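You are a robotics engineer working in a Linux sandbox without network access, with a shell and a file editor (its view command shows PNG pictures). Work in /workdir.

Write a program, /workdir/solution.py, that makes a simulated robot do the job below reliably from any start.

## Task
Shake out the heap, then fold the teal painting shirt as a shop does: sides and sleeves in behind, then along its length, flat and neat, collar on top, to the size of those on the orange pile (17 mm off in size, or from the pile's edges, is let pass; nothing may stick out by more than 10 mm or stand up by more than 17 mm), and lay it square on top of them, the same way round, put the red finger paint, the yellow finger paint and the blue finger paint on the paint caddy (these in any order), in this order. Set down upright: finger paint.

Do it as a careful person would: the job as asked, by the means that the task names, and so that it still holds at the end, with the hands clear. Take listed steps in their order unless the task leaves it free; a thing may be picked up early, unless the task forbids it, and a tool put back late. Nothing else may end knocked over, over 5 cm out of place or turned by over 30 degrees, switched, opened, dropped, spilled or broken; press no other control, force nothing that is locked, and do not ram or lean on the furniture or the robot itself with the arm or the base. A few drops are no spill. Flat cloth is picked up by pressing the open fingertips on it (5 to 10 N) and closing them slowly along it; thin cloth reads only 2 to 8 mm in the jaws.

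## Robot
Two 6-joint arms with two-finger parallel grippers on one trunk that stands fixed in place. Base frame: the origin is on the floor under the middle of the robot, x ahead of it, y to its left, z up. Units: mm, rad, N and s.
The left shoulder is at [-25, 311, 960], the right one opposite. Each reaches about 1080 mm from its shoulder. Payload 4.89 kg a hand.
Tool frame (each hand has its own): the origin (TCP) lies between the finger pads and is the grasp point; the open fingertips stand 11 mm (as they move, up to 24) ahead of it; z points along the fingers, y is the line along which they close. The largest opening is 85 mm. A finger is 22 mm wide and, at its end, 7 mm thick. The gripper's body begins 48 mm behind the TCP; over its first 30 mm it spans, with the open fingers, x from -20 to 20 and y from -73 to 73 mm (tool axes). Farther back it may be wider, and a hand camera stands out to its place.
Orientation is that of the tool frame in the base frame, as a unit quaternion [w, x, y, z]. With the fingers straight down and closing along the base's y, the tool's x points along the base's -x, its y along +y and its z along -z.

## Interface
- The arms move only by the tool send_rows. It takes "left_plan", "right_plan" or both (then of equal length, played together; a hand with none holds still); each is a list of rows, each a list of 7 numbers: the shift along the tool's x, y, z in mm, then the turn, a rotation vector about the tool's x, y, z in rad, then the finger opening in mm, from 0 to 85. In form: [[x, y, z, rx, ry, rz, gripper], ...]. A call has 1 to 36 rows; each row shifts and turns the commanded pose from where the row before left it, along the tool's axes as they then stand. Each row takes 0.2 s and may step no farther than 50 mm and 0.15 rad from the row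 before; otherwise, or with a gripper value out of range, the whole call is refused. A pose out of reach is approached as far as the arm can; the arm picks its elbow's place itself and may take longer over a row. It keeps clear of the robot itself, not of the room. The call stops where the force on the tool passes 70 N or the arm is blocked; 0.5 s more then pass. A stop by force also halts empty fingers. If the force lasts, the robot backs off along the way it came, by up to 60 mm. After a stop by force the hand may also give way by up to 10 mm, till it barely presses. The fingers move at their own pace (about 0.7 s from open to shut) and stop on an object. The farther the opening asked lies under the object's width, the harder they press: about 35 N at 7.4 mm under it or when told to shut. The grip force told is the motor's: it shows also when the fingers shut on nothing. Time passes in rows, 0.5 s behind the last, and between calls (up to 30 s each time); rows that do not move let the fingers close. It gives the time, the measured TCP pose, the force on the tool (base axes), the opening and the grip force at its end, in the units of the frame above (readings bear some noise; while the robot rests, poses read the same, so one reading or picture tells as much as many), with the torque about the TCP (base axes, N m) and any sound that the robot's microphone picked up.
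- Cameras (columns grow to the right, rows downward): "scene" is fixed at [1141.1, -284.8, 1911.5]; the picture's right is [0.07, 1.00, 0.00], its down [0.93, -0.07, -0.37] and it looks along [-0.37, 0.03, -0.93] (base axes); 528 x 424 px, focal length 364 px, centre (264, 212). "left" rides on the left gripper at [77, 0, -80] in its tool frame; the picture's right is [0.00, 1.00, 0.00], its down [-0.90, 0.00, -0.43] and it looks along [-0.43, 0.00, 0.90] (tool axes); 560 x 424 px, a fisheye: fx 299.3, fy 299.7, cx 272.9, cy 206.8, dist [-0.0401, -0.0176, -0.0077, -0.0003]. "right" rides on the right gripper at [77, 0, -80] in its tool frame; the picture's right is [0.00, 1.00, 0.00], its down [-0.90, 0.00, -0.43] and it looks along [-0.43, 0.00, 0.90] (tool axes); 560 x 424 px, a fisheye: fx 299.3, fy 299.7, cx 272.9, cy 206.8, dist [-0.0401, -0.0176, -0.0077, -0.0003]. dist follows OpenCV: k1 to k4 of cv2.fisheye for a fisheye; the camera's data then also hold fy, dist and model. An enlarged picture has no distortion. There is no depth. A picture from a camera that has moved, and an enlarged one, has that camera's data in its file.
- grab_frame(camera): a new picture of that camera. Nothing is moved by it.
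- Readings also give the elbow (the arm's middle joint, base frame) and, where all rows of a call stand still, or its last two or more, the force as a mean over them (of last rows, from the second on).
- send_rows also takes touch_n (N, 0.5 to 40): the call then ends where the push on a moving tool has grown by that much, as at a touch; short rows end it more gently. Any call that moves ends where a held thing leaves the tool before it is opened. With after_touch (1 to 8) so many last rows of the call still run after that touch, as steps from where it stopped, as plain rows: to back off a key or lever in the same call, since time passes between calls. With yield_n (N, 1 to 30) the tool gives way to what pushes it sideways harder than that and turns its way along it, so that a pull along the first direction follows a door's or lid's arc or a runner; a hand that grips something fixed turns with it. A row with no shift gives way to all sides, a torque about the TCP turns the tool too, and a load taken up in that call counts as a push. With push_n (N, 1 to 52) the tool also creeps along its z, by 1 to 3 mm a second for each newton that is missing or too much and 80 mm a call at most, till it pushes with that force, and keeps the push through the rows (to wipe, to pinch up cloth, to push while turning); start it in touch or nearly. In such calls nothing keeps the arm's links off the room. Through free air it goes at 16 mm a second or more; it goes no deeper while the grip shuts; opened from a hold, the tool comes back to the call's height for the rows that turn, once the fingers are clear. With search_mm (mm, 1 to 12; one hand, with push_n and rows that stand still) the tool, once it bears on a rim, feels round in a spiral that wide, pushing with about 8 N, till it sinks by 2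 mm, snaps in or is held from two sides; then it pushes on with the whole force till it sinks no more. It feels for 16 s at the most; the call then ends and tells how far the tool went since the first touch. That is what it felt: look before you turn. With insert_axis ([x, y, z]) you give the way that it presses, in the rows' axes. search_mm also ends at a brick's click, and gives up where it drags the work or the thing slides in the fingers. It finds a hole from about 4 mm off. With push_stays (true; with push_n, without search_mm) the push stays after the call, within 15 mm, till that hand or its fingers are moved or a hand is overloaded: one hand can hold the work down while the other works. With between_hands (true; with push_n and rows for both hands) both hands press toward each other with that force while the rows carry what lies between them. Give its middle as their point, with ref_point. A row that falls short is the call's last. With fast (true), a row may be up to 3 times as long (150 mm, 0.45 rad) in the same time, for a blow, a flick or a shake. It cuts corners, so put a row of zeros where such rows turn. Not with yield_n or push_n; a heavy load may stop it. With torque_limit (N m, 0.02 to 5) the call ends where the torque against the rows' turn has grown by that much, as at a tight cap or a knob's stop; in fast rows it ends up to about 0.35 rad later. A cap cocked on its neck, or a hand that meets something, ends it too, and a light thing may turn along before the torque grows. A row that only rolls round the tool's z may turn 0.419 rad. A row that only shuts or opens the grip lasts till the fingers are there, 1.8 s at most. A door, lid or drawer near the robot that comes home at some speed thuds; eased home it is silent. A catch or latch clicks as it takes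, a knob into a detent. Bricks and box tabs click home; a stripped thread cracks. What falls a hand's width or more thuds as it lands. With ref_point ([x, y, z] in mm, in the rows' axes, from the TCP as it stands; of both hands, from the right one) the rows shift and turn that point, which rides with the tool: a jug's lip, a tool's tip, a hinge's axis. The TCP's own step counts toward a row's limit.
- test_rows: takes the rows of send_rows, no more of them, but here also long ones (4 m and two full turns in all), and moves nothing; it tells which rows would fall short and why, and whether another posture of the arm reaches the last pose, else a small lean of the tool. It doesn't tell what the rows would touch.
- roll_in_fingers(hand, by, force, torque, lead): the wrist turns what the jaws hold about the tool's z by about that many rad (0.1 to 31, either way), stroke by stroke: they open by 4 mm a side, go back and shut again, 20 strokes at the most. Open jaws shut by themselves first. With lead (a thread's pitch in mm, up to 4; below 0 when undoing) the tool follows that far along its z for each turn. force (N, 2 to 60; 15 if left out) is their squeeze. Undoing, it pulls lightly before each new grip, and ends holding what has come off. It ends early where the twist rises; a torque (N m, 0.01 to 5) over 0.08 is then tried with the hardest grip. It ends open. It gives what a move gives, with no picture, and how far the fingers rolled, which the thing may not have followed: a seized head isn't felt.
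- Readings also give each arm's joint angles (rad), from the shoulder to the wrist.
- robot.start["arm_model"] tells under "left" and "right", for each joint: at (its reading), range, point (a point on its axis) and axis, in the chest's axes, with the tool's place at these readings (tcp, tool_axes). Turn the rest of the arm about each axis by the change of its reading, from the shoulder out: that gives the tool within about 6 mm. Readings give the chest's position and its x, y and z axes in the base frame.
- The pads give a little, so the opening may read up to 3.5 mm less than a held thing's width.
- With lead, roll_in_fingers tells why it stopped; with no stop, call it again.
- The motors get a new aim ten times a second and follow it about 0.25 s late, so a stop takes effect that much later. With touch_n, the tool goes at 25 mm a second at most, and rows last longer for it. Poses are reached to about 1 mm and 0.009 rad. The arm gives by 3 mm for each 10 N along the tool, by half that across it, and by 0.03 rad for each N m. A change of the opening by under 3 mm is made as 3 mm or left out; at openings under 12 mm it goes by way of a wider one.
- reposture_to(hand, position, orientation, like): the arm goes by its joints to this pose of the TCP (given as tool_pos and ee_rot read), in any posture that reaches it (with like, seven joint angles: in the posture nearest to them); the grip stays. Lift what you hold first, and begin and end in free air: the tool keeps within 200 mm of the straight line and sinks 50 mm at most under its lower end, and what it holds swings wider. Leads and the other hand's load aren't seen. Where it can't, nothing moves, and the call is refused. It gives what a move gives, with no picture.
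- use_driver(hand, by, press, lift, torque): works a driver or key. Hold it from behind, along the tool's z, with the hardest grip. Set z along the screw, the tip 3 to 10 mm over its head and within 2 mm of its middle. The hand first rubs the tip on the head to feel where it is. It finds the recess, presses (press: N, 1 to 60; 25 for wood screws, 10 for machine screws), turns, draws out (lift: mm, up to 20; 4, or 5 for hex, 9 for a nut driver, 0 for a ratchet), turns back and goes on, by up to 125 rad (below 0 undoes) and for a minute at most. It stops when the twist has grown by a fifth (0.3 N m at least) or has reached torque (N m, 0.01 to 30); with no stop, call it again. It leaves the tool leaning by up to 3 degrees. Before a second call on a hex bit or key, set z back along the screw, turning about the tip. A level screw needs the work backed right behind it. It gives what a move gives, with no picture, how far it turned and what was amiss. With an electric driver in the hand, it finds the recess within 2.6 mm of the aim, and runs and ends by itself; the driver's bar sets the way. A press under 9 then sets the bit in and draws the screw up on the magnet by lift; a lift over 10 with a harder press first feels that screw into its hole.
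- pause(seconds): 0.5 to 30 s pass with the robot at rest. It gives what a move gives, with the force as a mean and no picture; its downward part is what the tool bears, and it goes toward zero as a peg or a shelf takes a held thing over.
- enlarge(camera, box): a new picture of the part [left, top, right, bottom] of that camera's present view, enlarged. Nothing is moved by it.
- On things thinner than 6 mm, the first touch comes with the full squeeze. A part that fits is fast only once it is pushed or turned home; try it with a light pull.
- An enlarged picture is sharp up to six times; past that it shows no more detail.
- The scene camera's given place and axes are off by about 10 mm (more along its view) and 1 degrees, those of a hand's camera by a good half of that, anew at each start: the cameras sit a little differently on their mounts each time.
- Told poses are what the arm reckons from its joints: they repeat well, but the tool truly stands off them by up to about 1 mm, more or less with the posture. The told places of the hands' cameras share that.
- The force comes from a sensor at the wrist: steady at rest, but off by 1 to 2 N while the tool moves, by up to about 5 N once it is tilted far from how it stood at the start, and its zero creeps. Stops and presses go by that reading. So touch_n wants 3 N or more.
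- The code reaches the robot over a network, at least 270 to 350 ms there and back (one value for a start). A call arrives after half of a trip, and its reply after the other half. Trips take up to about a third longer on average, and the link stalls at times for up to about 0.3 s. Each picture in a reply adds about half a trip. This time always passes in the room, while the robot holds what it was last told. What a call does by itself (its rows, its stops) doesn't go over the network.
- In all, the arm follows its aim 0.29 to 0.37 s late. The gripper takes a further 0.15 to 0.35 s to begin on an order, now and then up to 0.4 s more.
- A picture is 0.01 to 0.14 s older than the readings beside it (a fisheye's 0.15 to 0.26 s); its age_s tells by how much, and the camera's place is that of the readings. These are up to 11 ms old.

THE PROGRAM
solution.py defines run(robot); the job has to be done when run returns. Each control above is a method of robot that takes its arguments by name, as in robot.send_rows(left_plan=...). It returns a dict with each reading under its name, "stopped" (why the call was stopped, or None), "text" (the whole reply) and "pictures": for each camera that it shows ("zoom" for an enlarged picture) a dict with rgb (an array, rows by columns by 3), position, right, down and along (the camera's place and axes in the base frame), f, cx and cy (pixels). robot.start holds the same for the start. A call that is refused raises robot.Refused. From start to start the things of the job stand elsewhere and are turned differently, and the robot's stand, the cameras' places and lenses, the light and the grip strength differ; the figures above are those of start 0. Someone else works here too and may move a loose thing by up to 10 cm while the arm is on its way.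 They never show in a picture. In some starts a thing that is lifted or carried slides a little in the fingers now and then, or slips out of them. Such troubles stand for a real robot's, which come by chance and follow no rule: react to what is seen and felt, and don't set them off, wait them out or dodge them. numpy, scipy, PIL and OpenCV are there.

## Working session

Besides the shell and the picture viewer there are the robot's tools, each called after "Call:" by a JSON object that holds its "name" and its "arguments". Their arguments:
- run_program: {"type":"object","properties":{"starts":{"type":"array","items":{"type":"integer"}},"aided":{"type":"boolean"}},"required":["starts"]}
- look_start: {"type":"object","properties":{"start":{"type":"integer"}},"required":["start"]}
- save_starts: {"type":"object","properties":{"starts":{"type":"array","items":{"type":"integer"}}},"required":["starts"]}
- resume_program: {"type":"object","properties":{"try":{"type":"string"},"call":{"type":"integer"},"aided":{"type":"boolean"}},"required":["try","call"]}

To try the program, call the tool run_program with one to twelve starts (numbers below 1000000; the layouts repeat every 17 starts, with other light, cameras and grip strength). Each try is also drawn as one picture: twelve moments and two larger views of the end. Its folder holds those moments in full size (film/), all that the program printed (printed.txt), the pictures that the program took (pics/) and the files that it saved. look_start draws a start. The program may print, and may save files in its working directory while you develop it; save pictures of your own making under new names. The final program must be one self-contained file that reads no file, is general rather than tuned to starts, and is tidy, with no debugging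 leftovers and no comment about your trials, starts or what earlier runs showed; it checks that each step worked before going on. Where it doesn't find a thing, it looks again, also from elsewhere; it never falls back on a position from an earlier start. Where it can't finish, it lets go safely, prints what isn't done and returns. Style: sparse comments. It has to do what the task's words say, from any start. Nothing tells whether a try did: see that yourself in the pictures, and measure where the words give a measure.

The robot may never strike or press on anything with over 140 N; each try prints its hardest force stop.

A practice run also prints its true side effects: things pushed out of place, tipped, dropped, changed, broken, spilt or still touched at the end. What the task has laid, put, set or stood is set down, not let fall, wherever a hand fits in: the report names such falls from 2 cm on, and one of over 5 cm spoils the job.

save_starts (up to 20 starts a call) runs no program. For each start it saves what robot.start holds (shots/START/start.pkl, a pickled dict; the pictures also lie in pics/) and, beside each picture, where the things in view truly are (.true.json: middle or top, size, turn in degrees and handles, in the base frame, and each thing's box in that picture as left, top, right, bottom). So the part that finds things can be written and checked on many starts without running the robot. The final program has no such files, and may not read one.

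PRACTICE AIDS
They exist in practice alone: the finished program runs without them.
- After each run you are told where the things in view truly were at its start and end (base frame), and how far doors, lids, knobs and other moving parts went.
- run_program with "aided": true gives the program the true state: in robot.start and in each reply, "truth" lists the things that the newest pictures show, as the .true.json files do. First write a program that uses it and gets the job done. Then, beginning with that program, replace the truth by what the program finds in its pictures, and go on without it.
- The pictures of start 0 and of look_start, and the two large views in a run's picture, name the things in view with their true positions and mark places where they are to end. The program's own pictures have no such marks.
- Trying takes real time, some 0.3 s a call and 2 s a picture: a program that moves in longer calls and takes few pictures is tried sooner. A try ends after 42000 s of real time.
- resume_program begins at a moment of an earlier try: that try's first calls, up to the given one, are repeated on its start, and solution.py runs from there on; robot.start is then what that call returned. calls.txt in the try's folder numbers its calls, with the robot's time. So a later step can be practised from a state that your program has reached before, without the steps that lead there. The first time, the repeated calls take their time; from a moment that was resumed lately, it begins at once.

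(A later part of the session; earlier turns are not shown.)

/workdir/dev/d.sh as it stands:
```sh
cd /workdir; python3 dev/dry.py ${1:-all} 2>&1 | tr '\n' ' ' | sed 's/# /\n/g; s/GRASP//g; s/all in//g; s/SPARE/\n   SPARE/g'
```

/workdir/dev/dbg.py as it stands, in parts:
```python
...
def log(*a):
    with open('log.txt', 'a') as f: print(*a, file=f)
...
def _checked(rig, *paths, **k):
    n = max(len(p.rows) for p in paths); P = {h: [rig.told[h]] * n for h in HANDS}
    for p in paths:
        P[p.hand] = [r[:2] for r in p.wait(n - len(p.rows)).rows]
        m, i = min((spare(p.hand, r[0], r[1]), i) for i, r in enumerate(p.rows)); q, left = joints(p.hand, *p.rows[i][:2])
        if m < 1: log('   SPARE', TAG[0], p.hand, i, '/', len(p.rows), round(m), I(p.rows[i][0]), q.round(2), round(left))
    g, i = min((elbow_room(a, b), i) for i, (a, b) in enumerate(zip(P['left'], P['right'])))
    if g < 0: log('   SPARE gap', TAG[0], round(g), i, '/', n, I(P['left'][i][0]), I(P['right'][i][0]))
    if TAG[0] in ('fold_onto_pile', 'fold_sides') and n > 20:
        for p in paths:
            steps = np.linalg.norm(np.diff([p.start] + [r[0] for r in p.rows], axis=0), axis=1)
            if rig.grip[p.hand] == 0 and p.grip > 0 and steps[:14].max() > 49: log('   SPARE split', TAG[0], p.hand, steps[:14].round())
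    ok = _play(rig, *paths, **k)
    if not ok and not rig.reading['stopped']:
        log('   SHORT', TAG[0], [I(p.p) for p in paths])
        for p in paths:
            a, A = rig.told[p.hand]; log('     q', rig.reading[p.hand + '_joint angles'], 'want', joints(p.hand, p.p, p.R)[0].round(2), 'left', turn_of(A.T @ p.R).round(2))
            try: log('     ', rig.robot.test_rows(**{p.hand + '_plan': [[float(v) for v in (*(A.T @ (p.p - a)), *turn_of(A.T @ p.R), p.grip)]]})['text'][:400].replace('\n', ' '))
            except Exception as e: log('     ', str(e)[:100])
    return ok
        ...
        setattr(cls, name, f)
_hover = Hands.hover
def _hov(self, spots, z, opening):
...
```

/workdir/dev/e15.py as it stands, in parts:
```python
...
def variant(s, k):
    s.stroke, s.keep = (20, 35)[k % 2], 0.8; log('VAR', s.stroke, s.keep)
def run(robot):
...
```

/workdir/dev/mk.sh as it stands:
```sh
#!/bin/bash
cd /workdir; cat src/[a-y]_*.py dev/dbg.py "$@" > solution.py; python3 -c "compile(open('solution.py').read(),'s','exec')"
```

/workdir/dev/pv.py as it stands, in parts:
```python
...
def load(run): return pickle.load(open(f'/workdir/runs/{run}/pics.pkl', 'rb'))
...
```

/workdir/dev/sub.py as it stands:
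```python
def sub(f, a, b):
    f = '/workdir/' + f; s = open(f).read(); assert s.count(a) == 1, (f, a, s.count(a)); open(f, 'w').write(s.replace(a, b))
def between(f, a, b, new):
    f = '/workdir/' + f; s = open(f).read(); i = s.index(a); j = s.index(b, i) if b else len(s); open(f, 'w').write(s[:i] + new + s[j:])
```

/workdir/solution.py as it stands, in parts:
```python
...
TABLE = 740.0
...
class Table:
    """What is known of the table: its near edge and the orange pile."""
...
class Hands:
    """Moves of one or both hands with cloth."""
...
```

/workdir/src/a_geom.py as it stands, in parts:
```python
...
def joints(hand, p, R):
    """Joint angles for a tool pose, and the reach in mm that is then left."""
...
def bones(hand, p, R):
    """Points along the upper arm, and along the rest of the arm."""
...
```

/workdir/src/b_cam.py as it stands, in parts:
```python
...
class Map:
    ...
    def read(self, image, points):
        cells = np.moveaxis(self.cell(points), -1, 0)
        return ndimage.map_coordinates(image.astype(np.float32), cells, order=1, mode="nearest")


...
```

```bash
cd /workdir; for s in 204 212; do tail -n 9 runs/031_start$s/log.txt | cut -c1-330; done; python3 dev/an.py 31 205,211,217,237 1.0; grep -H "VAR\|ahead" runs/031_*/log.txt | sed 's/runs.031_start//; s/.log.txt//' | tr '\n' ';'
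```

```text
51 send r13 t=118.7 |l[651,-412,765]F[0,-2,4]o42.8|r[878,-405,765]F[-2,0,11]o40.8 T[904,-480,751][918,-160,757][720,-126,752][713,-522,744][637,-324,744] 0.65 774
52 send r11 t=120.0 |l[651,-412,765]F[0,-2,9]o42.8|r[878,-405,765]F[-3,0,10]o40.8
53 send r41 t=124.1 |l[651,-411,766]F[1,-1,8]o29.6|r[878,-406,767]F[-1,0,8]o29.2 T[904,-478,749][920,-163,757][720,-126,752][713,-522,744][636,-327,742] 0.65 774
54 send r81 t=130.1 |l[651,-412,766]F[0,-1,8]o4.0|r[877,-406,767]F[0,1,10]o4.0 T[907,-466,747][928,-176,757][721,-125,752][713,-523,744][632,-340,743] 0.64 774
55 send r69 t=135.7 |l[544,-140,1123]F[0,-1,1]o3.6|r[541,-464,1130]F[0,0,0]o4.0 T[504,-499,1070][570,-506,869][569,-221,794][507,-199,973][532,-124,1022] 0.14 1121
56 send r34 t=138.7 stopped in row 11 (right hand): the force on the tool changed by as mu|r[542,-493,1131]F[1,2,0]o4.0 T[504,-518,1068][576,-525,870][563,-242,799][519,-224,977][533,-139,1018] 0.14 1120
57 grab r4 t=None  T[505,-517,1067][577,-527,870][564,-242,799][519,-223,977][533,-138,1018] 0.14 1121
58 send r91 t=146.5 stopped in row 29 (left hand): the arm was blocked (forearm on somethi|l[697,-142,841]F[1,-4,2]o3.6|r[701,-490,829]F[1,1,-3]o3.6 T[707,-516,761][726,-552,742][626,-231,754][731,-219,745][749,-136,766] 0.32 839
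TROUBLE an arm was stopped
52 send r13 t=125.0 |l[640,-410,765]F[0,-2,6]o43.2|r[868,-408,764]F[-3,0,11]o42.5 T[928,-466,762][934,-162,755][719,-126,752][710,-508,743][627,-321,742] 0.68 772
53 send r44 t=128.7 |l[640,-410,766]F[2,-2,5]o28.4|r[869,-408,765]F[1,0,10]o30.4 T[929,-460,762][938,-169,755][720,-126,752][711,-508,743][626,-326,742] 0.68 772
54 send r82 t=134.7 |l[640,-410,766]F[1,-1,6]o3.6|r[868,-408,766]F[-1,0,12]o4.0 T[926,-453,761][944,-184,755][721,-130,753][711,-508,742][622,-339,742] 0.66 776
55 send r69 t=140.1 |l[539,-121,1122]F[0,0,-1]o3.2|r[537,-444,1131]F[0,0,0]o4.0 T[524,-512,1082][534,-473,871][560,-208,797][488,-187,977][539,-105,1025] 0.17 1126
56 send r33 t=143.0 stopped in row 10 (right hand): the force on the tool changed by as mu|r[537,-473,1132]F[0,3,0]o4.0 T[516,-532,1079][546,-501,871][558,-226,803][498,-208,980][538,-118,1025] 0.16 1126
57 grab r3 t=None  T[516,-532,1078][546,-502,871][559,-225,803][497,-207,980][539,-118,1025] 0.16 1126
58 send r78 t=150.0 stopped in row 29 (left hand): the arm was blocked (forearm on somethi|l[700,-122,829]F[0,-4,-3]o3.2|r[698,-469,829]F[-2,0,2]o4.0 T[693,-508,767][720,-525,742][629,-211,753][723,-202,745][726,-118,754] 0.33 832
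TROUBLE an arm was stopped
59 grab r4 t=None  T[694,-506,767][720,-525,742][629,-211,753][723,-202,745][726,-118,755] 0.33 833
205 35 0.8 | w [177,173,173] h0h1t2t3n [58,115,35,139,96] top 781 | x -108..114 222x203 88/-81 92/-96 98/-104 tips 52 n -20 top 825 med 810
211 35 0.8 | w [168,169,167] h0h1t2t3n [77,136,23,134,78] top 768 | x -110..109 219x194 81/-81 87/-91 96/-98 tips 74 n -10 top 820 med 813
217 20 0.8 | w [160,165,171] h0h1t2t3n [44,115,16,131,90] top 768 | x -112..114 226x189 78/-83 81/-90 90/-95 tips 84 n -11 top 818 med 810
237 20 0.8 | w [175,170,163] h0h1t2t3n [67,117,39,136,89] top 774 | x -120..100 220x220 89/-76 113/-93 92/-101 tips 34 n 2 top 831 med 812
204:VAR 35 0.8;205:VAR 35 0.8;205:  ahead 68 pitch 1.1;207:VAR 35 0.8;209:VAR 20 0.8;210:VAR 20 0.8;211:VAR 35 0.8;211:  ahead 68 pitch 1.1;212:VAR 35 0.8;213:VAR 35 0.8;215:VAR 35 0.8;216:VAR 20 0.8;217:VAR 20 0.8;217:  ahead 80 pitch 1.1;237:VAR 20 0.8;237:  ahead 24 pitch 1.1;
```

View /workdir/pics/st.png

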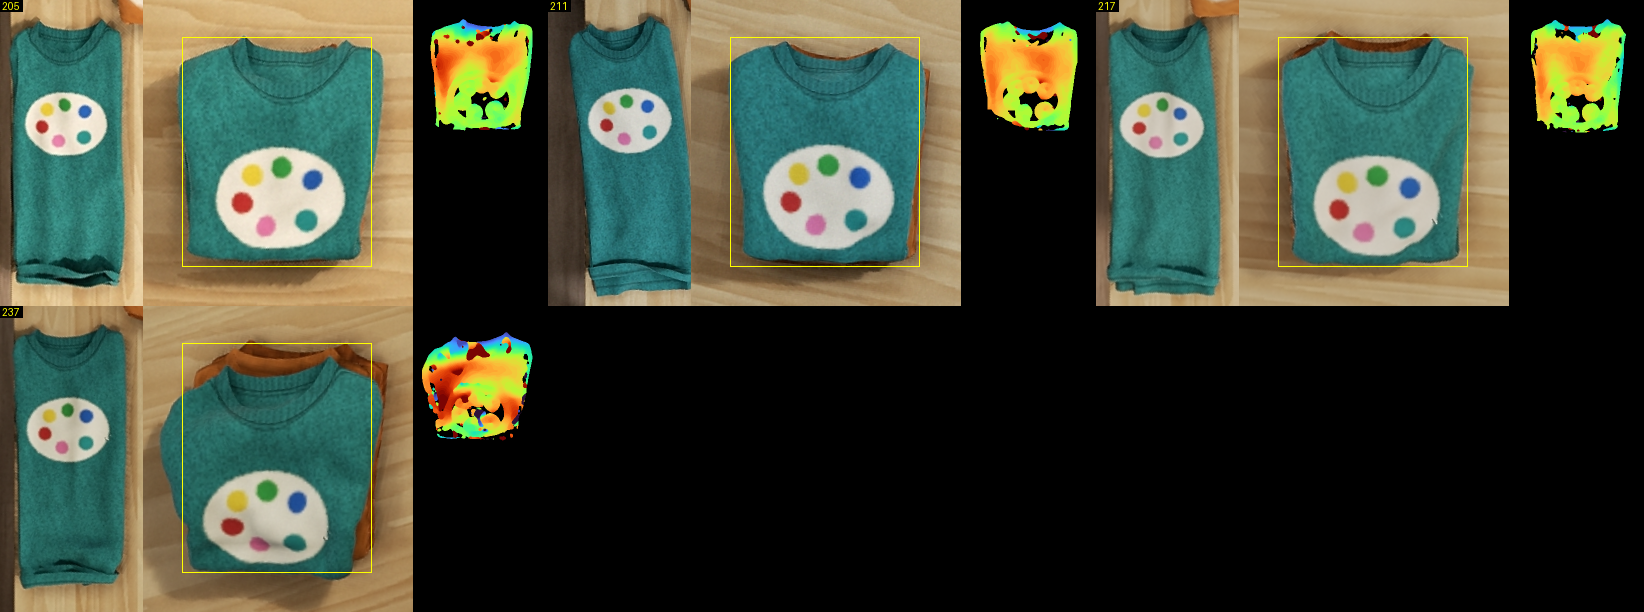

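```bash
cd /workdir; grep -h "blocked" runs/031_start*/calls.txt runs/031_start204/printed.txt | head -2 | cut -c1-300; python3 - <<'EOF'
import sys; sys.argv=['x']
exec(open('/workdir/dev/pv.py').read()); import re
np.set_printoptions(precision=0,suppress=True,linewidth=200)
for s in (204,207,209,212,216):
    r=f'031_start{s}'; E=load(r); p,R=E[-1]['told']['left']; edge=float(re.search(r'edge ([\d.]+)',open(f'/workdir/runs/{r}/log.txt').read())[1])
    b=bones('left',p,R)[1]; print(s,edge,'elbow,wrist1,wrist2,flange',*(b[[0,10,20,30]]-[edge,0,740]), joints('left',p,R)[0].round(2).tolist())
EOF
```

```text
204 592.0 elbow,wrist1,wrist2,flange [-211.  216.  410.] [-43. 116.  70.] [-106.   10.   70.] [-82.  -3. 166.] [0.54, 1.11, 0.0, 1.51, 3.92, 1.47, -1.4]
207 640.0 elbow,wrist1,wrist2,flange [-237.  221.  373.] [-25. 106.  64.] [-84.  -2.  64.] [-59. -16. 160.] [0.5, 1.2, 0.0, 1.28, 3.77, 1.34, -1.39]
209 592.0 elbow,wrist1,wrist2,flange [-227.  159.  359.] [-26.  -4.  64.] [-104.  -99.   64.] [ -82. -117.  160.] [0.68, 1.24, 0.0, 1.19, 3.71, 1.69, -1.36]
212 588.0 elbow,wrist1,wrist2,flange [-197.  226.  404.] [-39. 140.  56.] [-98.  32.  56.] [-74.  19. 152.] [0.5, 1.12, 0.0, 1.54, 3.97, 1.43, -1.42]
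216 592.0 elbow,wrist1,wrist2,flange [-207.  206.  392.] [-22.  92.  65.] [-87. -13.  65.] [-63. -28. 161.] [0.55, 1.16, 0.0, 1.4, 3.84, 1.47, -1.39]
```

```bash
cd /workdir; python3 - <<'EOF'
exec(open('/workdir/dev/sub.py').read())
sub('dev/dbg.py',"    g, i = min((elbow_room","""        if getattr(rig, 'edge_x', None):
            def room(r):
                b = bones(p.hand, r[0], r[1])[1][:31]; return np.hypot(np.maximum(0, rig.edge_x - b[:, 0]), np.maximum(0, b[:, 2] - TABLE)).min()
            m, i = min((room(r), i) for i, r in enumerate(p.rows))
            if m < 100: log('   SPARE table', TAG[0], p.hand, round(m), i, '/', len(p.rows))
    g, i = min((elbow_room""")
sub('dev/dbg.py',"_hover = Hands.hover","""_cv = Table.clear_view
def _clear(t, paths=None): t.rig.edge_x = t.edge; return _cv(t, paths)
Table.clear_view = _clear
_hover = Hands.hover""")
EOF
for k in 0 0.3 0.5; do dev/mk.sh dev/e15.py; sed -i "s/\[k % 2\], 0.8;/[k % 2], $k;/" solution.py; echo "keep $k"; dev/d.sh 0,1,3,5,12 | grep -o "^[0-9]* t\|SPARE [a-z]* [a-z_]* [a-z]* *[-0-9]* [0-9]* /" | tr '\n' ' '; echo; done
```

```text
keep 0
0 t SPARE table fold_sides left 81 26 / 1 t SPARE table fold_onto_pile right 97 17 / 3 t SPARE gap fold_sides -1 4 / SPARE table fold_sides left 88 26 / SPARE table fold_onto_pile left 87 17 / 5 t SPARE table fold_sides left 81 26 / 12 t SPARE table fold_sides left 80 26 / SPARE table fold_onto_pile left 99 17 / 
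keep 0.3
0 t SPARE table fold_sides left 76 26 / 1 t SPARE table fold_onto_pile right 97 17 / 3 t SPARE gap fold_sides -6 4 / SPARE table fold_sides left 83 26 / SPARE table fold_onto_pile left 87 17 / 5 t SPARE table fold_sides left 73 26 / 12 t SPARE table fold_sides left 74 26 / SPARE table fold_onto_pile left 99 17 / 
keep 0.5
0 t SPARE table fold_sides left 67 26 / 1 t SPARE table fold_onto_pile right 97 17 / 3 t SPARE gap fold_sides -8 4 / SPARE table fold_sides left 75 26 / SPARE table fold_onto_pile left 87 17 / 5 t SPARE table fold_sides left 65 26 / 12 t SPARE table fold_sides left 66 26 / SPARE table fold_onto_pile left 99 17 / 
```

```bash
cd /workdir && ls && ls src dev && wc -l src/* && cat dev/mk.sh dev/d.sh && cat dev/e15.py
```

```text
dev
old
pics
runs
shots
solution.py
src
start0
dev:
all.py
an.py
arms.py
d.sh
dbg.py
dry.py
dryr.py
e1.py
e10.py
e11.py
e12.py
e13.py
e14.py
e15.py
e2.py
e3.py
e4.py
e5.py
e6.py
e7.py
e8.py
e9.py
fl.py
hm.py
hook.py
kin.py
la.py
lg.sh
lib0.py
mid.py
mk.sh
mont.py
mounts005.pkl
nk.py
op.py
p1.py
pf.py
pk.py
pk2.py
pv.py
r166.py
room.py
rs.py
side.py
stages.py
starts.py
sub.py
ta.py
tcal.py
tcuff.py
top.py
tpile.py
tpot.py
tspots.py
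x1.py
x2.py
x3.py
x4.py
x5.py
x6.py
zl.py

src:
a_geom.py
b_cam.py
c_rig.py
d_find.py
d_pots.py
d_table.py
e_hands.py
f_shirt.py
g_paints.py
  138 src/a_geom.py
  172 src/b_cam.py
  132 src/c_rig.py
  160 src/d_find.py
  103 src/d_pots.py
   62 src/d_table.py
  173 src/e_hands.py
  200 src/f_shirt.py
  173 src/g_paints.py
 1313 total
#!/bin/bash
cd /workdir; cat src/[a-y]_*.py dev/dbg.py "$@" > solution.py; python3 -c "compile(open('solution.py').read(),'s','exec')"
cd /workdir; python3 dev/dry.py ${1:-all} 2>&1 | tr '\n' ' ' | sed 's/# /\n/g; s/GRASP//g; s/all in//g; s/SPARE/\n   SPARE/g'
STEPS = 'hang_by_cuff take_free_cuff shake_and_spread turn_over fold_sides fold_onto_pile'.split()
traced(Table, 'survey'); traced(Shirt, *STEPS, 'find_free_cuff'); traced(Paints, 'pick', 'set_down', 'follow_caddy')
_ps = Paints.survey
def _s(self):
    TAG[0] = 'psurvey'; _ps(self); log('pots', {c: (I(p), round(np.degrees(np.arccos(min(1, a[2]))))) for c, (p, a) in self.pots.items()}, 'caddy', I(self.caddy[0]), round(np.degrees(self.caddy[1])))
Paints.survey = _s
_hold = Hands.check_hold
def _ch(self, hands=HANDS):
    if TAG[0] in STEPS[2:] and self.rig.told['left'][0][2] > 950: self.rig.picture('scene')
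    _hold(self, hands)
Hands.check_hold = _ch
_carry = Hands.carry
def _c(h, keys, calm=1, pose=None):
    if TAG[0] == 'fold_onto_pile' and calm == 1: log('  ahead', round((keys[2][:3] - h.table.pile) @ heading(h.table.facing)), 'pitch', keys[1][5])
    paths = _carry(h, keys, calm, pose)
    if 0: log('  GRASP raised', [round(r[0][2] + 20 * r[1][2, 2] - q[0][2] - 20 * q[1][2, 2]) for r, q in zip(paths[0].rows, paths[1].rows)][-18::3])
    return paths
Hands.carry = _c
PAINT = (8,)
def variant(s, k):
    s.stroke, s.keep = (20, 35)[k % 2], 0.8; log('VAR', s.stroke, s.keep)
def run(robot):
    rig = Rig(robot); t = Table(rig); s = Shirt(rig, t)
    try:
        variant(s, int(robot.start['pictures']['scene']['rgb'].sum())); t.survey(); log('edge', t.edge, 'right', round(t.right), 'pile', I(t.pile), round(np.degrees(t.facing), 1))
        for name in STEPS: getattr(s, name)()
        TAG[0] = 'end'; t.look(t.pile, 200); stereo(s, 'packet3d', t.pile + 30 * UP)
    except Trouble as e:
        log('TROUBLE', e); TAG[0] = 'trouble'; rig.picture('scene'); dump(); return
    try:
        if layout_of(robot) in PAINT: Paints(rig, t).put_away()
    except Trouble as e: log('TROUBLE', e); TAG[0] = 'trouble'; rig.picture('scene')
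    finally: dump()
```

```bash
cd /workdir && cat src/f_shirt.py
```

```text
# ---------------------------------------------------------------- the shirt

WIDTH, FOLD_LINE = 325.0, 90.0
HOOK = np.array([580.0, 20.0, 1340.0])


class Shirt:
    """Shakes the shirt out, folds it and lays it on the pile."""

    hem_inset, stroke, inset, splay, gap, keep = 50, 25, 44, 0.0, 42, 0.8

    def __init__(self, rig, table):
        self.rig, self.table, self.hands = rig, table, Hands(rig, table)
        self.go, self.carry = rig.go, self.hands.carry

    def look(self):
        for _ in range(2):
            picture, grid = self.table.look([self.table.edge + 190, self.table.right - 170], [260, 350])
            mask = shirt_mask(picture, grid)
            if mask is not None:
                return mask, grid
        raise Trouble("the shirt is not where it was laid")

    def hang_by_cuff(self):
        """A cuff lies open at the heap's right end."""
        rig = self.rig
        grid = Map([820, 150], [280, 600], TABLE + 20, 2.0)
        mask = shirt_mask(rig.picture("scene"), grid)
        if mask is None:
            raise Trouble("the teal shirt was not found")
        heap = at(grid.place(middle(mask)), TABLE)
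        picture, grid = self.table.look(heap, 220, TABLE + 2)
        R = aim(rad(20), rad(10))
        self.go(rig.path("left").to(viewing(heap + [20, -50, 0], R, 300), R, 85).wait(2), self.scan_path(62))
        mask = footprint([picture, rig.picture("left")], grid)
        if mask is None:
            raise Trouble("the teal shirt was not found")
        rim = outline(mask, grid)
        corner = rim[np.argmax(rim @ heading(rad(-72)))]
        inward = unit(grid.place(middle(mask)) - corner)
        P, az = corner + 19 * inward, azimuth(inward) - np.pi / 2
        spots = {"left": (P, self.hands.stances("left", P, TABLE, az)[0][1])}
        self.hands.hover(spots, TABLE, 32)
        self.hands.pinch(spots, TABLE - 1, 2.0, 7)
        above = at(P, 1000) - [20, 0, 0]
        path = rig.path("left").to(above, lean_to_reach("left", above, aim(az))).to([660, 180, 1260], aim(az, rad(20)), step=40)
        self.go(calmed(path.to(HOOK, aim(rad(20), rad(15)), step=30), 6).wait(4))

    def scan_path(self, degrees):
        R = aim(rad(degrees), rad(60))
        return self.rig.path("right").to(viewing(HOOK - 480 * UP, R, 290, (-0.43, 0, 0.9)), R, 85).wait(2)

    def find_free_cuff(self):
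        """Two ends hang lowest: a corner of the hem, and the free cuff on the side away from the neck."""
        pictures = []
        for degrees in (62, 88, 114, 140):
            self.go(self.scan_path(degrees))
            pictures.append(self.rig.picture("right"))
        p, R = self.rig.told["left"]
        ends = hanging_ends(pictures, p - 480 * UP)
        if ends is None:
            raise Trouble("the shirt does not hang from the hand")
        gap = ends[0] - ends[1]
        return ends if np.cos(azimuth(gap) - azimuth(-R[:, 0]) + rad(75)) + gap[2] / 30 > 0 else ends[::-1]

    def take_free_cuff(self):
        rig = self.rig
        for _ in range(4):
            cuff, hem = self.find_free_cuff()
            for az in sorted(rad(np.arange(50, 141, 5)), key=lambda az: abs(wrap(az - azimuth(hem - cuff)))):
                R = aim(az, rad(65))
                p = cuff + 20 * UP - 8 * R[:, 2]
                if min(spare("right", p - back * R[:, 2], R) for back in (0, 55, 110)) > 10:
                    break
            self.go(rig.path("right").to(p - 110 * R[:, 2], R, 78).to(p, step=30))
            rig.play(rig.path("right").to(grip=0))
            if rig.opening("right") > 2:
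                break
            self.go(rig.path("right").jaws(78).to(p - 110 * R[:, 2]))
        self.hands.check_hold()

    def shake_and_spread(self):
        """Holding both cuffs, draws the shirt over the table's edge: it lies face down, hem near."""
        y = max(self.table.right - 185, -375)

        def over(x, height, rows):
            return hold([self.table.edge + x, y, TABLE + height], 0, 410, rows, yaws=(80, 90))

        paths = self.rig.paths()
        for path in paths:
            path.to(*self.hands.pose(over(-70, 380, 0), path.hand), rows=20)
        self.go(*(calmed(path, 3) for path in paths))
        self.hands.check_hold()
        shake = [over(-70, height, 1) for height in (380, 440, 440, 330, 330, 440, 440, 330, 330, 380, 380)]
        self.go(*self.carry(shake), fast=True)
        self.hands.check_hold()
        keys = [shake[-1], over(-70, 380, 2), over(-60, 130, 7), over(290, 170, 11), over(325, 50, 4)]
        self.hands.release(self.carry(keys), 40, [0, 0, 30])

    def turn_over(self):
        """By the corners of the hem: the shirt then lies face up, collar near, with a pleat across it."""
        edge = self.table.edge
        mask, grid = self.look()
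        rim = outline(mask, grid)
        a, b = (rim[np.argmax(rim @ [-1, 0.8 * side, 0])] for side in (1, -1))
        v = unit(a - b)
        u = np.cross(v, UP)
        self.hands.pinch_both([a + 14 * (u - v), b + 14 * (u + v)], azimuth(u) + rad([-90, 90]), 32, 2.7)
        start = self.hands.held(0)
        span, y = start[4] + 6, max(self.table.right - 180, -330 + 0.9 * (edge - 590))

        def over(x, height, rows):
            return hold([edge + x, y, TABLE + height], 0, span, rows)

        keys = [start, hold(start[:3] + [20, 0, 60], start[3], span, 2), over(90, 290, 6), over(40, 470, 5), over(18, 445, 2)]
        self.go(*self.carry(keys, 5))
        self.hands.check_hold()
        keys = [keys[-1], over(42, 418, 2), over(88, 385, 3), over(160, 310, 4), over(235, 235, 3), over(145, 160, 5),
                over(295, 30, 7), over(322, 8, 2)]
        self.hands.release(self.carry(keys), 40, [15, 0, 0], 35)

    def fold_sides(self):
        """Lifts the shirt by one fold line, so that this side drops behind, and lays it down over the other side."""
        table = self.table
        mask, grid = self.look()
        rim, centre = outline(mask, grid), grid.place(middle(mask))
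        hem, v = side_of(mask, grid, centre, heading(-np.pi / 2), -110, 110)
        u = np.cross(UP, v)
        side = crossing(mask, grid, hem - 55 * u, v)[1] + 55 * u
        left, right = (rim[np.argmax(rim @ (-u + 0.25 * sign * v))] for sign in (-1, 1))
        across = unit(unit(right - left) + v)
        shoulder = crossing(mask, grid, right + (FOLD_LINE - 55) * across, np.cross(UP, across))[0]
        points = [shoulder + 14 * u, side - (WIDTH / 2 - FOLD_LINE) * v - self.hem_inset * u]
        self.hands.pinch_both(points, [azimuth(u)] * 2, self.gap, 3.0)
        span, yaws = 363.0 - self.hem_inset, (-90, -90)
        x, y = table.rim[table.rim[:, 0] < table.edge + 220, :2].T
        y = (y + 0.7 * np.maximum(0, x - table.edge - 173)).min(initial=table.right + 60) - 46
        # The collar may come to lie on the pile's corner where the left hand would not reach the strip's middle otherwise.
        y += np.clip(600 - np.sqrt(990 ** 2 - table.edge ** 2) - y, 0, 40)

        def over(x, height, rows, pitch=0.0):
            return hold([table.edge + x, y - span / 2, TABLE + height], 0, span, rows, pitch, yaws=yaws)

        # The left hand keeps its lean, or it would twist the shoulder.
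        lean = self.keep * np.arcsin(self.rig.told["left"][1][:, 2] @ u)

        def pose(key, hand):
            return self.hands.pose(key + lean * (hand == "left") * (np.arange(len(key)) == 6), hand)

        start = self.hands.held(np.pi / 2, yaws=yaws)
        keys = [start, hold(start[:3] + [0, 10, 50], start[3] - 0.22, start[4], 2, splay=0.15, yaws=yaws),
                hold([table.edge + 135, y - 110, TABLE + 200], 0.6, span - 25, 7, yaws=yaws), over(-50, 370, 8)]
        self.go(*self.carry(keys, 5, pose))
        self.hands.tauten(52)
        self.hands.check_hold()
        span, k = self.hands.held(0)[4] - 3, self.stroke
        keys = [over(-50, 370, 0), over(-45, 200, 6), over(218 - k, 200, 10), over(198 - k, 165, 3, 0.4), over(168 - 0.7 * k, 119, 4, 0.9),
                over(139 - 0.4 * k, 75, 4, 1.3), over(106 - 0.2 * k, 52, 3, 1.3), over(45, 42, 4, 1.15), over(18, 16, 3, 0.95)]
        self.hands.release(self.carry(keys, 1, pose), 14, [-20, 0, 20])

    def fold_onto_pile(self):
        """Lifts the strip by its middle, so that it hangs doubled, and lays it on the pile, collar first."""
        table, opening = self.table, 54
        mask, grid = self.look()
        table.find_pile()
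        centre = grid.place(middle(mask))
        sides = [side_of(mask, grid, centre, heading(sign * np.pi / 2), -150, 150) for sign in (1, -1)]
        u = unit(sides[0][1] - sides[1][1])
        v = np.cross(u, UP)
        centre += (((outline(mask, grid) - centre) @ u).max() - 225) * u
        a, b = crossing(mask, grid, centre, v)
        # The right hand reaches a far pile better if it pinches leaning the way it will have to stretch.
        leans = (25, -35) if joints("right", table.pile + [50, -60, 230], aim(table.facing, 1.1))[1] < 0 else (20, -20)
        self.hands.pinch_both([a + self.inset * v, b - self.inset * v], [azimuth(v)] * 2, opening, 4.8, TABLE, leans)
        start, pose = self.hands.rigid(azimuth(u))
        u = heading(table.facing)

        def over(x, height, rows, pitch):
            return hold(table.pile + x * u + (8 + height) * UP, table.facing, 3, rows, pitch, self.splay)

        def reach(x, pitch):
            return min(spare(hand, *pose(over(x, 228, 0, pitch), hand, False)) for hand in HANDS)

        choices = [(x, pitch) for x in range(104, 8, -4) for pitch in (0.3, 0.5, 0.7, 0.9, 1.1, 1.3)]
        ahead, pitch = max(choices, key=lambda choice: min(2, reach(*choice)))
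        # What the hands cannot reach is made up by swinging the hanging ends forward as they come down.
        short = max(0, 96 - ahead)
        toss = 0.8 * short + short ** 2 / 45
        swing, back = min(toss, 88), np.clip((toss - 88) / 0.7, 0, 88)
        keys = [start, hold(start[:3] + 60 * UP, start[3], 3, 2), hold(start[:3] + [0, 5, 220], start[3] - 0.1, 3, 5, 0, self.splay),
                hold(start[:3] + [40, 150, 300], 0.4, 3, 9, 0.15, self.splay), over(ahead - swing + back - 15, 255, 9, pitch),
                over(ahead - swing + back, 236, 2, pitch)]
        self.go(*(path.wait(2) for path in self.carry(keys, 4, pose)))
        self.hands.check_hold()
        keys = [keys[-1], over(ahead - swing, 234, 2, pitch), over(ahead, 228, 2, pitch),
                over(ahead - 3, 196 - swing / 7, 1, pitch), over(-14, 108, 6, max(0.7, pitch)),
                over(-75, 40, 4, 1.0), over(-98, 14, 3, 1.0)]
        self.hands.release(self.carry(keys, 1, pose), 20, -34 * u + 18 * UP)
```

```bash
cd /workdir && cat src/e_hands.py src/c_rig.py
```

```text
# ---------------------------------------------------------------- handling cloth

BODY = np.array([[x, y, -48] for x in (-22, 22) for y in (-60, 60)] + [[0, 0, -20]]
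                + [[x, y, -110] for x in (-42, 42) for y in (-42, 42)]
                + [[x, y, z] for x in (60, 98) for y in (-20, 20) for z in (-65, -105)])


def hold(middle, az, span, rows=0, pitch=0.0, splay=0.0, rise=0.0, yaws=(-90, 90)):
    """Two hands side by side, facing az, reached after some rows; rise lifts the left one."""
    return np.array([*middle, az, span, pitch, splay, rise, *rad(yaws), rows], float)


def lean_to_reach(hand, P, R, margin=30, easing=0.3):
    """The least lean of the tool, to or from its shoulder, that lets the fingertips reach P."""
    axis = np.cross(heading(outward(hand, P)), UP)
    folded = joints(hand, P - 20 * R[:, 2], R)[0][3] > 2.45
    best = -np.inf, R
    for degrees in range(86):
        S = turn(axis * rad(-degrees if folded else degrees)) @ R
        q, left = joints(hand, P - 20 * S[:, 2], S)
        if q[3] < 2.45 if folded else left > margin - easing * degrees:
            return S
        best = max(best, (left, S), key=lambda item: item[0])
    return best[1]


class Hands:
    """Moves of one or both hands with cloth."""

    def __init__(self, rig, table):
        self.rig, self.table, self.go, self.paths = rig, table, rig.go, rig.paths

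    def headroom(self, p, R):
        points = p + BODY @ R.T
        return (points[:, 2] - self.table.floor(points)).min() - 4

    def pose(self, key, hand):
        az, span, pitch, splay, rise = key[3:8]
        P = key[:3] + heading(az + np.pi / 2) * SIDE[hand] * span / 2 + UP * rise * (hand == "left")
        P[2] = max(P[2], self.table.floor(P[None])[0] + 2)
        yaw = key[8 + HANDS.index(hand)]
        R = rz(az) @ turn([0, -pitch, 0]) @ turn([-splay * SIDE[hand], 0, 0]) @ aim(yaw)
        twist = az + yaw - outward(hand, P)
        R = lean_to_reach(hand, P, R @ rz(twist - np.clip(twist, -2.8, 2.8)))
        p = P - 20 * R[:, 2]
        return p + UP * max(0.0, -self.headroom(p, R)), R

    def held(self, az, **options):
        """The present hold, facing about az."""
        A, B = (p + 20 * R[:, 2] for p, R in (self.rig.told[hand] for hand in HANDS))
        return hold(at((A + B) / 2, B[2]), az + wrap(azimuth(B - A) + np.pi / 2 - az),
                    np.linalg.norm((A - B)[:2]), rise=A[2] - B[2], **options)

    def rigid(self, az):
        """The present hold, and poses for holds that keep the hands as they stand to each other; span adds to theirs."""
        held = {hand: (p + 20 * R[:, 2], R) for hand, (p, R) in self.rig.told.items()}
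        centre = (held["left"][0] + held["right"][0]) / 2

        def pose(key, hand, lean=True):
            offset = rz(key[3] - az) @ (held[hand][0] - centre)
            P = key[:3] + offset + unit(offset) * key[4] / 2
            R = rz(key[3]) @ turn([0, -key[5], 0]) @ turn([-key[6] * SIDE[hand], 0, 0]) @ rz(-az) @ held[hand][1]
            if lean and joints(hand, P - 20 * R[:, 2], R)[1] < 2:
                R = lean_to_reach(hand, P, R, 3, 0)
            return P - 20 * R[:, 2], R

        return hold(centre, az, 0), pose

    def carry(self, keys, calm=1, pose=None):
        """Paths through holds. Averaging over one swing of the cloth (calm rows) leaves it hanging still."""
        pose = pose or self.pose
        rows = [a + (b - a) * u for a, b in zip(keys, keys[1:]) for u in np.arange(1, b[-1] + 1) / b[-1]]
        rows = np.array([keys[0]] * (calm - 1) + rows + [keys[-1]] * (calm - 1))
        paths = self.paths()
        for path in paths:
            odd = turn_of(path.R @ pose(keys[0], path.hand)[1].T)
            for i in range(len(rows) - calm + 1):
                p, R = pose(rows[i:i + calm].mean(0), path.hand)
                S = turn(odd * max(0.0, 1 - (i + 1) / 8)) @ R
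                path.add(p + 20 * (R[:, 2] - S[:, 2]), S)
        return paths

    def stances(self, hand, P, z, az, lean=0):
        """Tool orientations for a pinch with the jaws across az, the nearest to a lean (degrees) first."""
        found = []
        for off in range(-60, 61, 5):
            if abs(az + rad(off) - outward(hand, P)) > 2.95:
                continue
            for tilt in range(-50, 66, 5):
                R = aim(az + rad(off), rad(tilt))
                p = touching(P, R, z)
                if min(spare(hand, p, R), spare(hand, p + 45 * UP, R)) > 7 and self.headroom(p, R) > 0:
                    found.append((abs(off) + 0.4 * abs(tilt - lean) + (tilt - lean) ** 2 / 400, R))
        if not found:
            raise Trouble("the shirt is out of reach")
        return sorted(found, key=lambda item: item[0])

    def pair_stance(self, points, z, yaws, leans):
        """Orientations for a pinch with both hands that keep the arms apart."""
        left, right = (self.stances(hand, P, z, yaw, lean) for hand, P, yaw, lean in zip(HANDS, points, yaws, leans))
        pairs = sorted(((a + b, A, B) for a, A in left[:150] for b, B in right[:10]), key=lambda item: item[0])
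        rooms = []
        for _, A, B in pairs:
            a, b = touching(points[0], A, z), touching(points[1], B, z)
            rooms.append(min(elbow_room((a + [0, y, 40], A), (b, B)) for y in (0, 60, 120)))
            if rooms[-1] > 8:
                break
        return pairs[np.argmax(rooms)][1:]

    def hover(self, spots, z, opening):
        paths = {}
        for hand in sorted(spots, reverse=True):
            (P, R), path = spots[hand], self.rig.path(hand)
            over = touching(P, R, z + 40)
            if "right" in paths and P[1] < spots["right"][0][1] + 100:
                aside = over + [0, 170, 0]
                path.to(aside + UP * max(0.0, 15 - self.headroom(aside, R)), R, opening)
                path.wait(len(paths["right"].rows) - len(path.rows) - 3)
            else:
                path.to(over + 45 * UP, R, opening)
            paths[hand] = path.to(over, R, opening)
        self.go(*paths.values())

    def pinch(self, spots, z, least, push=9.5):
        """Presses the hovering fingertips on the cloth and shuts them, again and harder where they catch too little."""
        rig = self.rig
        free = {hand: rig.force(hand)[2] for hand in spots}
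        opening = max(rig.grip[hand] for hand in spots)
        self.go(*(rig.path(hand).to(touching(P, R, z + 12), rows=2).to(touching(P, R, z, opening), rows=3).wait(2)
                  for hand, (P, R) in spots.items()))
        hands = list(spots)
        for attempt in range(3):
            # The fingertips advance as they shut, so the hand gives way.
            back = {hand: (fingertips(30) - fingertips(opening)) * rig.told[hand][1][:, 2] for hand in hands}
            if attempt:
                self.go(*(rig.path(hand).by(back[hand], grip=opening).wait(3) for hand in hands))
            missing = {hand: np.clip(push + 1.5 * attempt - rig.force(hand)[2] + free[hand], -10, 8) for hand in hands}
            if max(abs(n) for n in missing.values()) > 1:
                self.go(*(rig.path(hand).by(-UP * n / 2.3).wait(1) for hand, n in missing.items()))
            if opening > 40:
                self.go(*(rig.path(hand).jaws(opening / 2 + 15).jaws(30, 3, -0.6 * back[hand]).by(-0.4 * back[hand], rows=2)
                          for hand in hands))
            rig.play(*(rig.path(hand).to(grip=0) for hand in hands))
            hands = [hand for hand in hands if rig.opening(hand) < least]
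            if not hands:
                break
        self.check_hold(spots)

    def tauten(self, most):
        """Moves the right hand away from the left one until the cloth between them pulls."""
        away = unit(self.rig.told["right"][0] - self.rig.told["left"][0])
        self.rig.play(self.rig.path("right").by(most * away, step=3.5), touch_n=3.5)

    def check_hold(self, hands=HANDS):
        if min(self.rig.opening(hand) for hand in hands) < 0.8:
            raise Trouble("the shirt slipped from the fingers")

    def release(self, paths, opening, retreat, withdraw=0.0):
        """Opens the fingers at the end of the paths, draws them out of the cloth and clears the view."""
        for path in paths:
            path.jaws(opening, 1).wait(2)
            for shift in (retreat - withdraw * path.R[:, 2], 60 * UP):
                P = path.p + 20 * path.R[:, 2] + shift
                R = lean_to_reach(path.hand, P, path.R)
                path.to(P - 20 * R[:, 2], R, rows=2)
        self.table.clear_view(paths)

    def pinch_both(self, points, yaws, opening, least, z=TABLE - 2.5, leans=(0, 0)):
        spots = dict(zip(HANDS, zip(points, self.pair_stance(points, z, yaws, leans))))
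        self.hover(spots, z, opening)
        self.pinch(spots, z, least)


# ---------------------------------------------------------------- motion

class Path:
    """The rows of one hand, as poses in the base frame."""

    def __init__(self, hand, p, R, grip):
        self.hand, self.start, self.p, self.R, self.grip, self.rows = hand, p, p, R, grip, []

    def add(self, p, R, grip=None):
        self.p, self.R = np.asarray(p, float), R
        self.grip = self.grip if grip is None else float(grip)
        self.rows.append((self.p, self.R, self.grip))
        return self

    def to(self, p=None, R=None, grip=None, step=45.0, rows=1, smooth=False):
        p0, R0 = self.p, self.R
        p, R = p0 if p is None else np.asarray(p, float), R0 if R is None else R
        roll = 0.0
        if step:
            # A large roll goes the way that the wrist's range allows.
            roll = joints(self.hand, p0, R0)[0][6] - joints(self.hand, p, R)[0][6]
            roll = SIDE[self.hand] * roll if abs(roll) > 2.5 else 0.0
            R = R @ rz(-roll)
            need = max(np.linalg.norm(p - p0) / step, np.linalg.norm(turn_of(R0.T @ R) + roll * UP) / 0.14)
            rows = max(rows, int(np.ceil(need * (1.5 if smooth else 1.0))))
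        for u in np.arange(1, rows + 1) / rows:
            u = ease(u) if smooth else u
            self.add(p0 + (p - p0) * u, blend(R0, R, u) @ rz(roll * u), grip)
        return self

    def by(self, shift, **options):
        return self.to(self.p + shift, **options)

    def wait(self, rows):
        for _ in range(rows):
            self.add(self.p, self.R)
        return self

    def jaws(self, grip, rows=3, shift=(0, 0, 0.2)):
        """Works the fingers evenly; the small shift keeps the rows at their usual pace."""
        p0, g0 = self.p, self.grip
        for u in np.arange(1, rows + 1) / rows:
            self.add(p0 + u * np.asarray(shift), self.R, g0 + (grip - g0) * u)
        return self


def calmed(path, rows):
    """The path averaged over the rows of one swing, which leaves hanging cloth still."""
    places = np.array([path.start] * (rows - 1) + [row[0] for row in path.rows] + [path.p] * (rows - 1))
    path.wait(rows - 1)
    path.rows = [(places[i:i + rows].mean(0), R, grip) for i, (_, R, grip) in enumerate(path.rows)]
    return path


class Rig:
    """The robot, with the poses that it was last told and the cameras' corrections."""

    def __init__(self, robot):
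        self.robot, self.reading = robot, robot.start
        self.mounts = {name: np.zeros(6) for name in ("scene",) + HANDS}
        self.told = {hand: self.measured(hand) for hand in HANDS}
        self.grip = {hand: min(85.0, self.opening(hand)) for hand in HANDS}

    def measured(self, hand):
        w, x, y, z = self.reading[hand + "_ee_rot"]
        return np.array(self.reading[hand + "_tool_pos"], float), Rotation.from_quat([x, y, z, w]).as_matrix()

    def opening(self, hand):
        return self.reading[hand + "_opening"]

    def force(self, hand):
        return np.array(self.reading[hand + "_force"], float)

    def call(self, name, **arguments):
        reply = getattr(self.robot, name)(**arguments)
        if "left_tool_pos" in reply:
            self.reading = reply
        return reply

    def path(self, hand):
        return Path(hand, *self.told[hand], self.grip[hand])

    def paths(self):
        return [self.path(hand) for hand in HANDS]

    def go(self, *paths, **options):
        if not self.play(*paths, **options):
            raise Trouble("an arm was stopped")

    def play(self, *paths, **options):
        """Runs the paths together; tells whether they ran to their end."""
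        count = max(len(path.rows) for path in paths)
        limit = 3 if options.get("fast") else 1
        wanted, paths = paths, [self.path(path.hand) for path in paths]
        for rows in zip(*(path.wait(count - len(path.rows)).rows for path in wanted)):
            parts = max(max(np.linalg.norm(p - path.p) / 49, np.linalg.norm(turn_of(path.R.T @ R)) / 0.147)
                        for path, (p, R, _) in zip(paths, rows))
            for path, row in zip(paths, rows):
                path.to(*row, rows=max(1, int(np.ceil(parts / limit))), step=None)
        for first in range(0, len(paths[0].rows), 36):
            plans = {}
            for path in paths:
                p, R = self.told[path.hand]
                plans[path.hand + "_plan"] = plan = []
                for q, S, grip in path.rows[first:first + 36]:
                    plan.append([float(v) for v in (*(R.T @ (q - p)), *turn_of(R.T @ S), grip)])
                    p, R = q, S
            stopped = self.call("send_rows", **plans, **options)["stopped"]
            whole = not stopped
            for path in paths:
                p, R, self.grip[path.hand] = path.rows[first:first + 36][-1]
                now = self.measured(path.hand)
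                give = 0.45 * np.linalg.norm(self.force(path.hand))
                miss = max(np.linalg.norm(now[0] - p), 200 * np.linalg.norm(turn_of(now[1].T @ R))) - give
                self.told[path.hand] = now if stopped or miss > 3 else (p, R)
                whole = whole and miss < 15
            if not whole:
                return False
        return True

    def picture(self, camera):
        return Picture(self.call("grab_frame", camera=camera)["pictures"][camera], camera, self.mounts)

    def close_up(self, overview, points):
        """An enlarged scene picture that takes in the points."""
        uv = overview.pixels(points)
        size = overview.rgb.shape[1::-1]
        low, high = np.clip(uv.min(0), 0, size), np.clip(uv.max(0), 0, size)
        reply = self.call("enlarge", camera="scene", box=[int(v) for v in (*low, *high)])
        return Picture(reply["pictures"]["zoom"], "scene", self.mounts)
```

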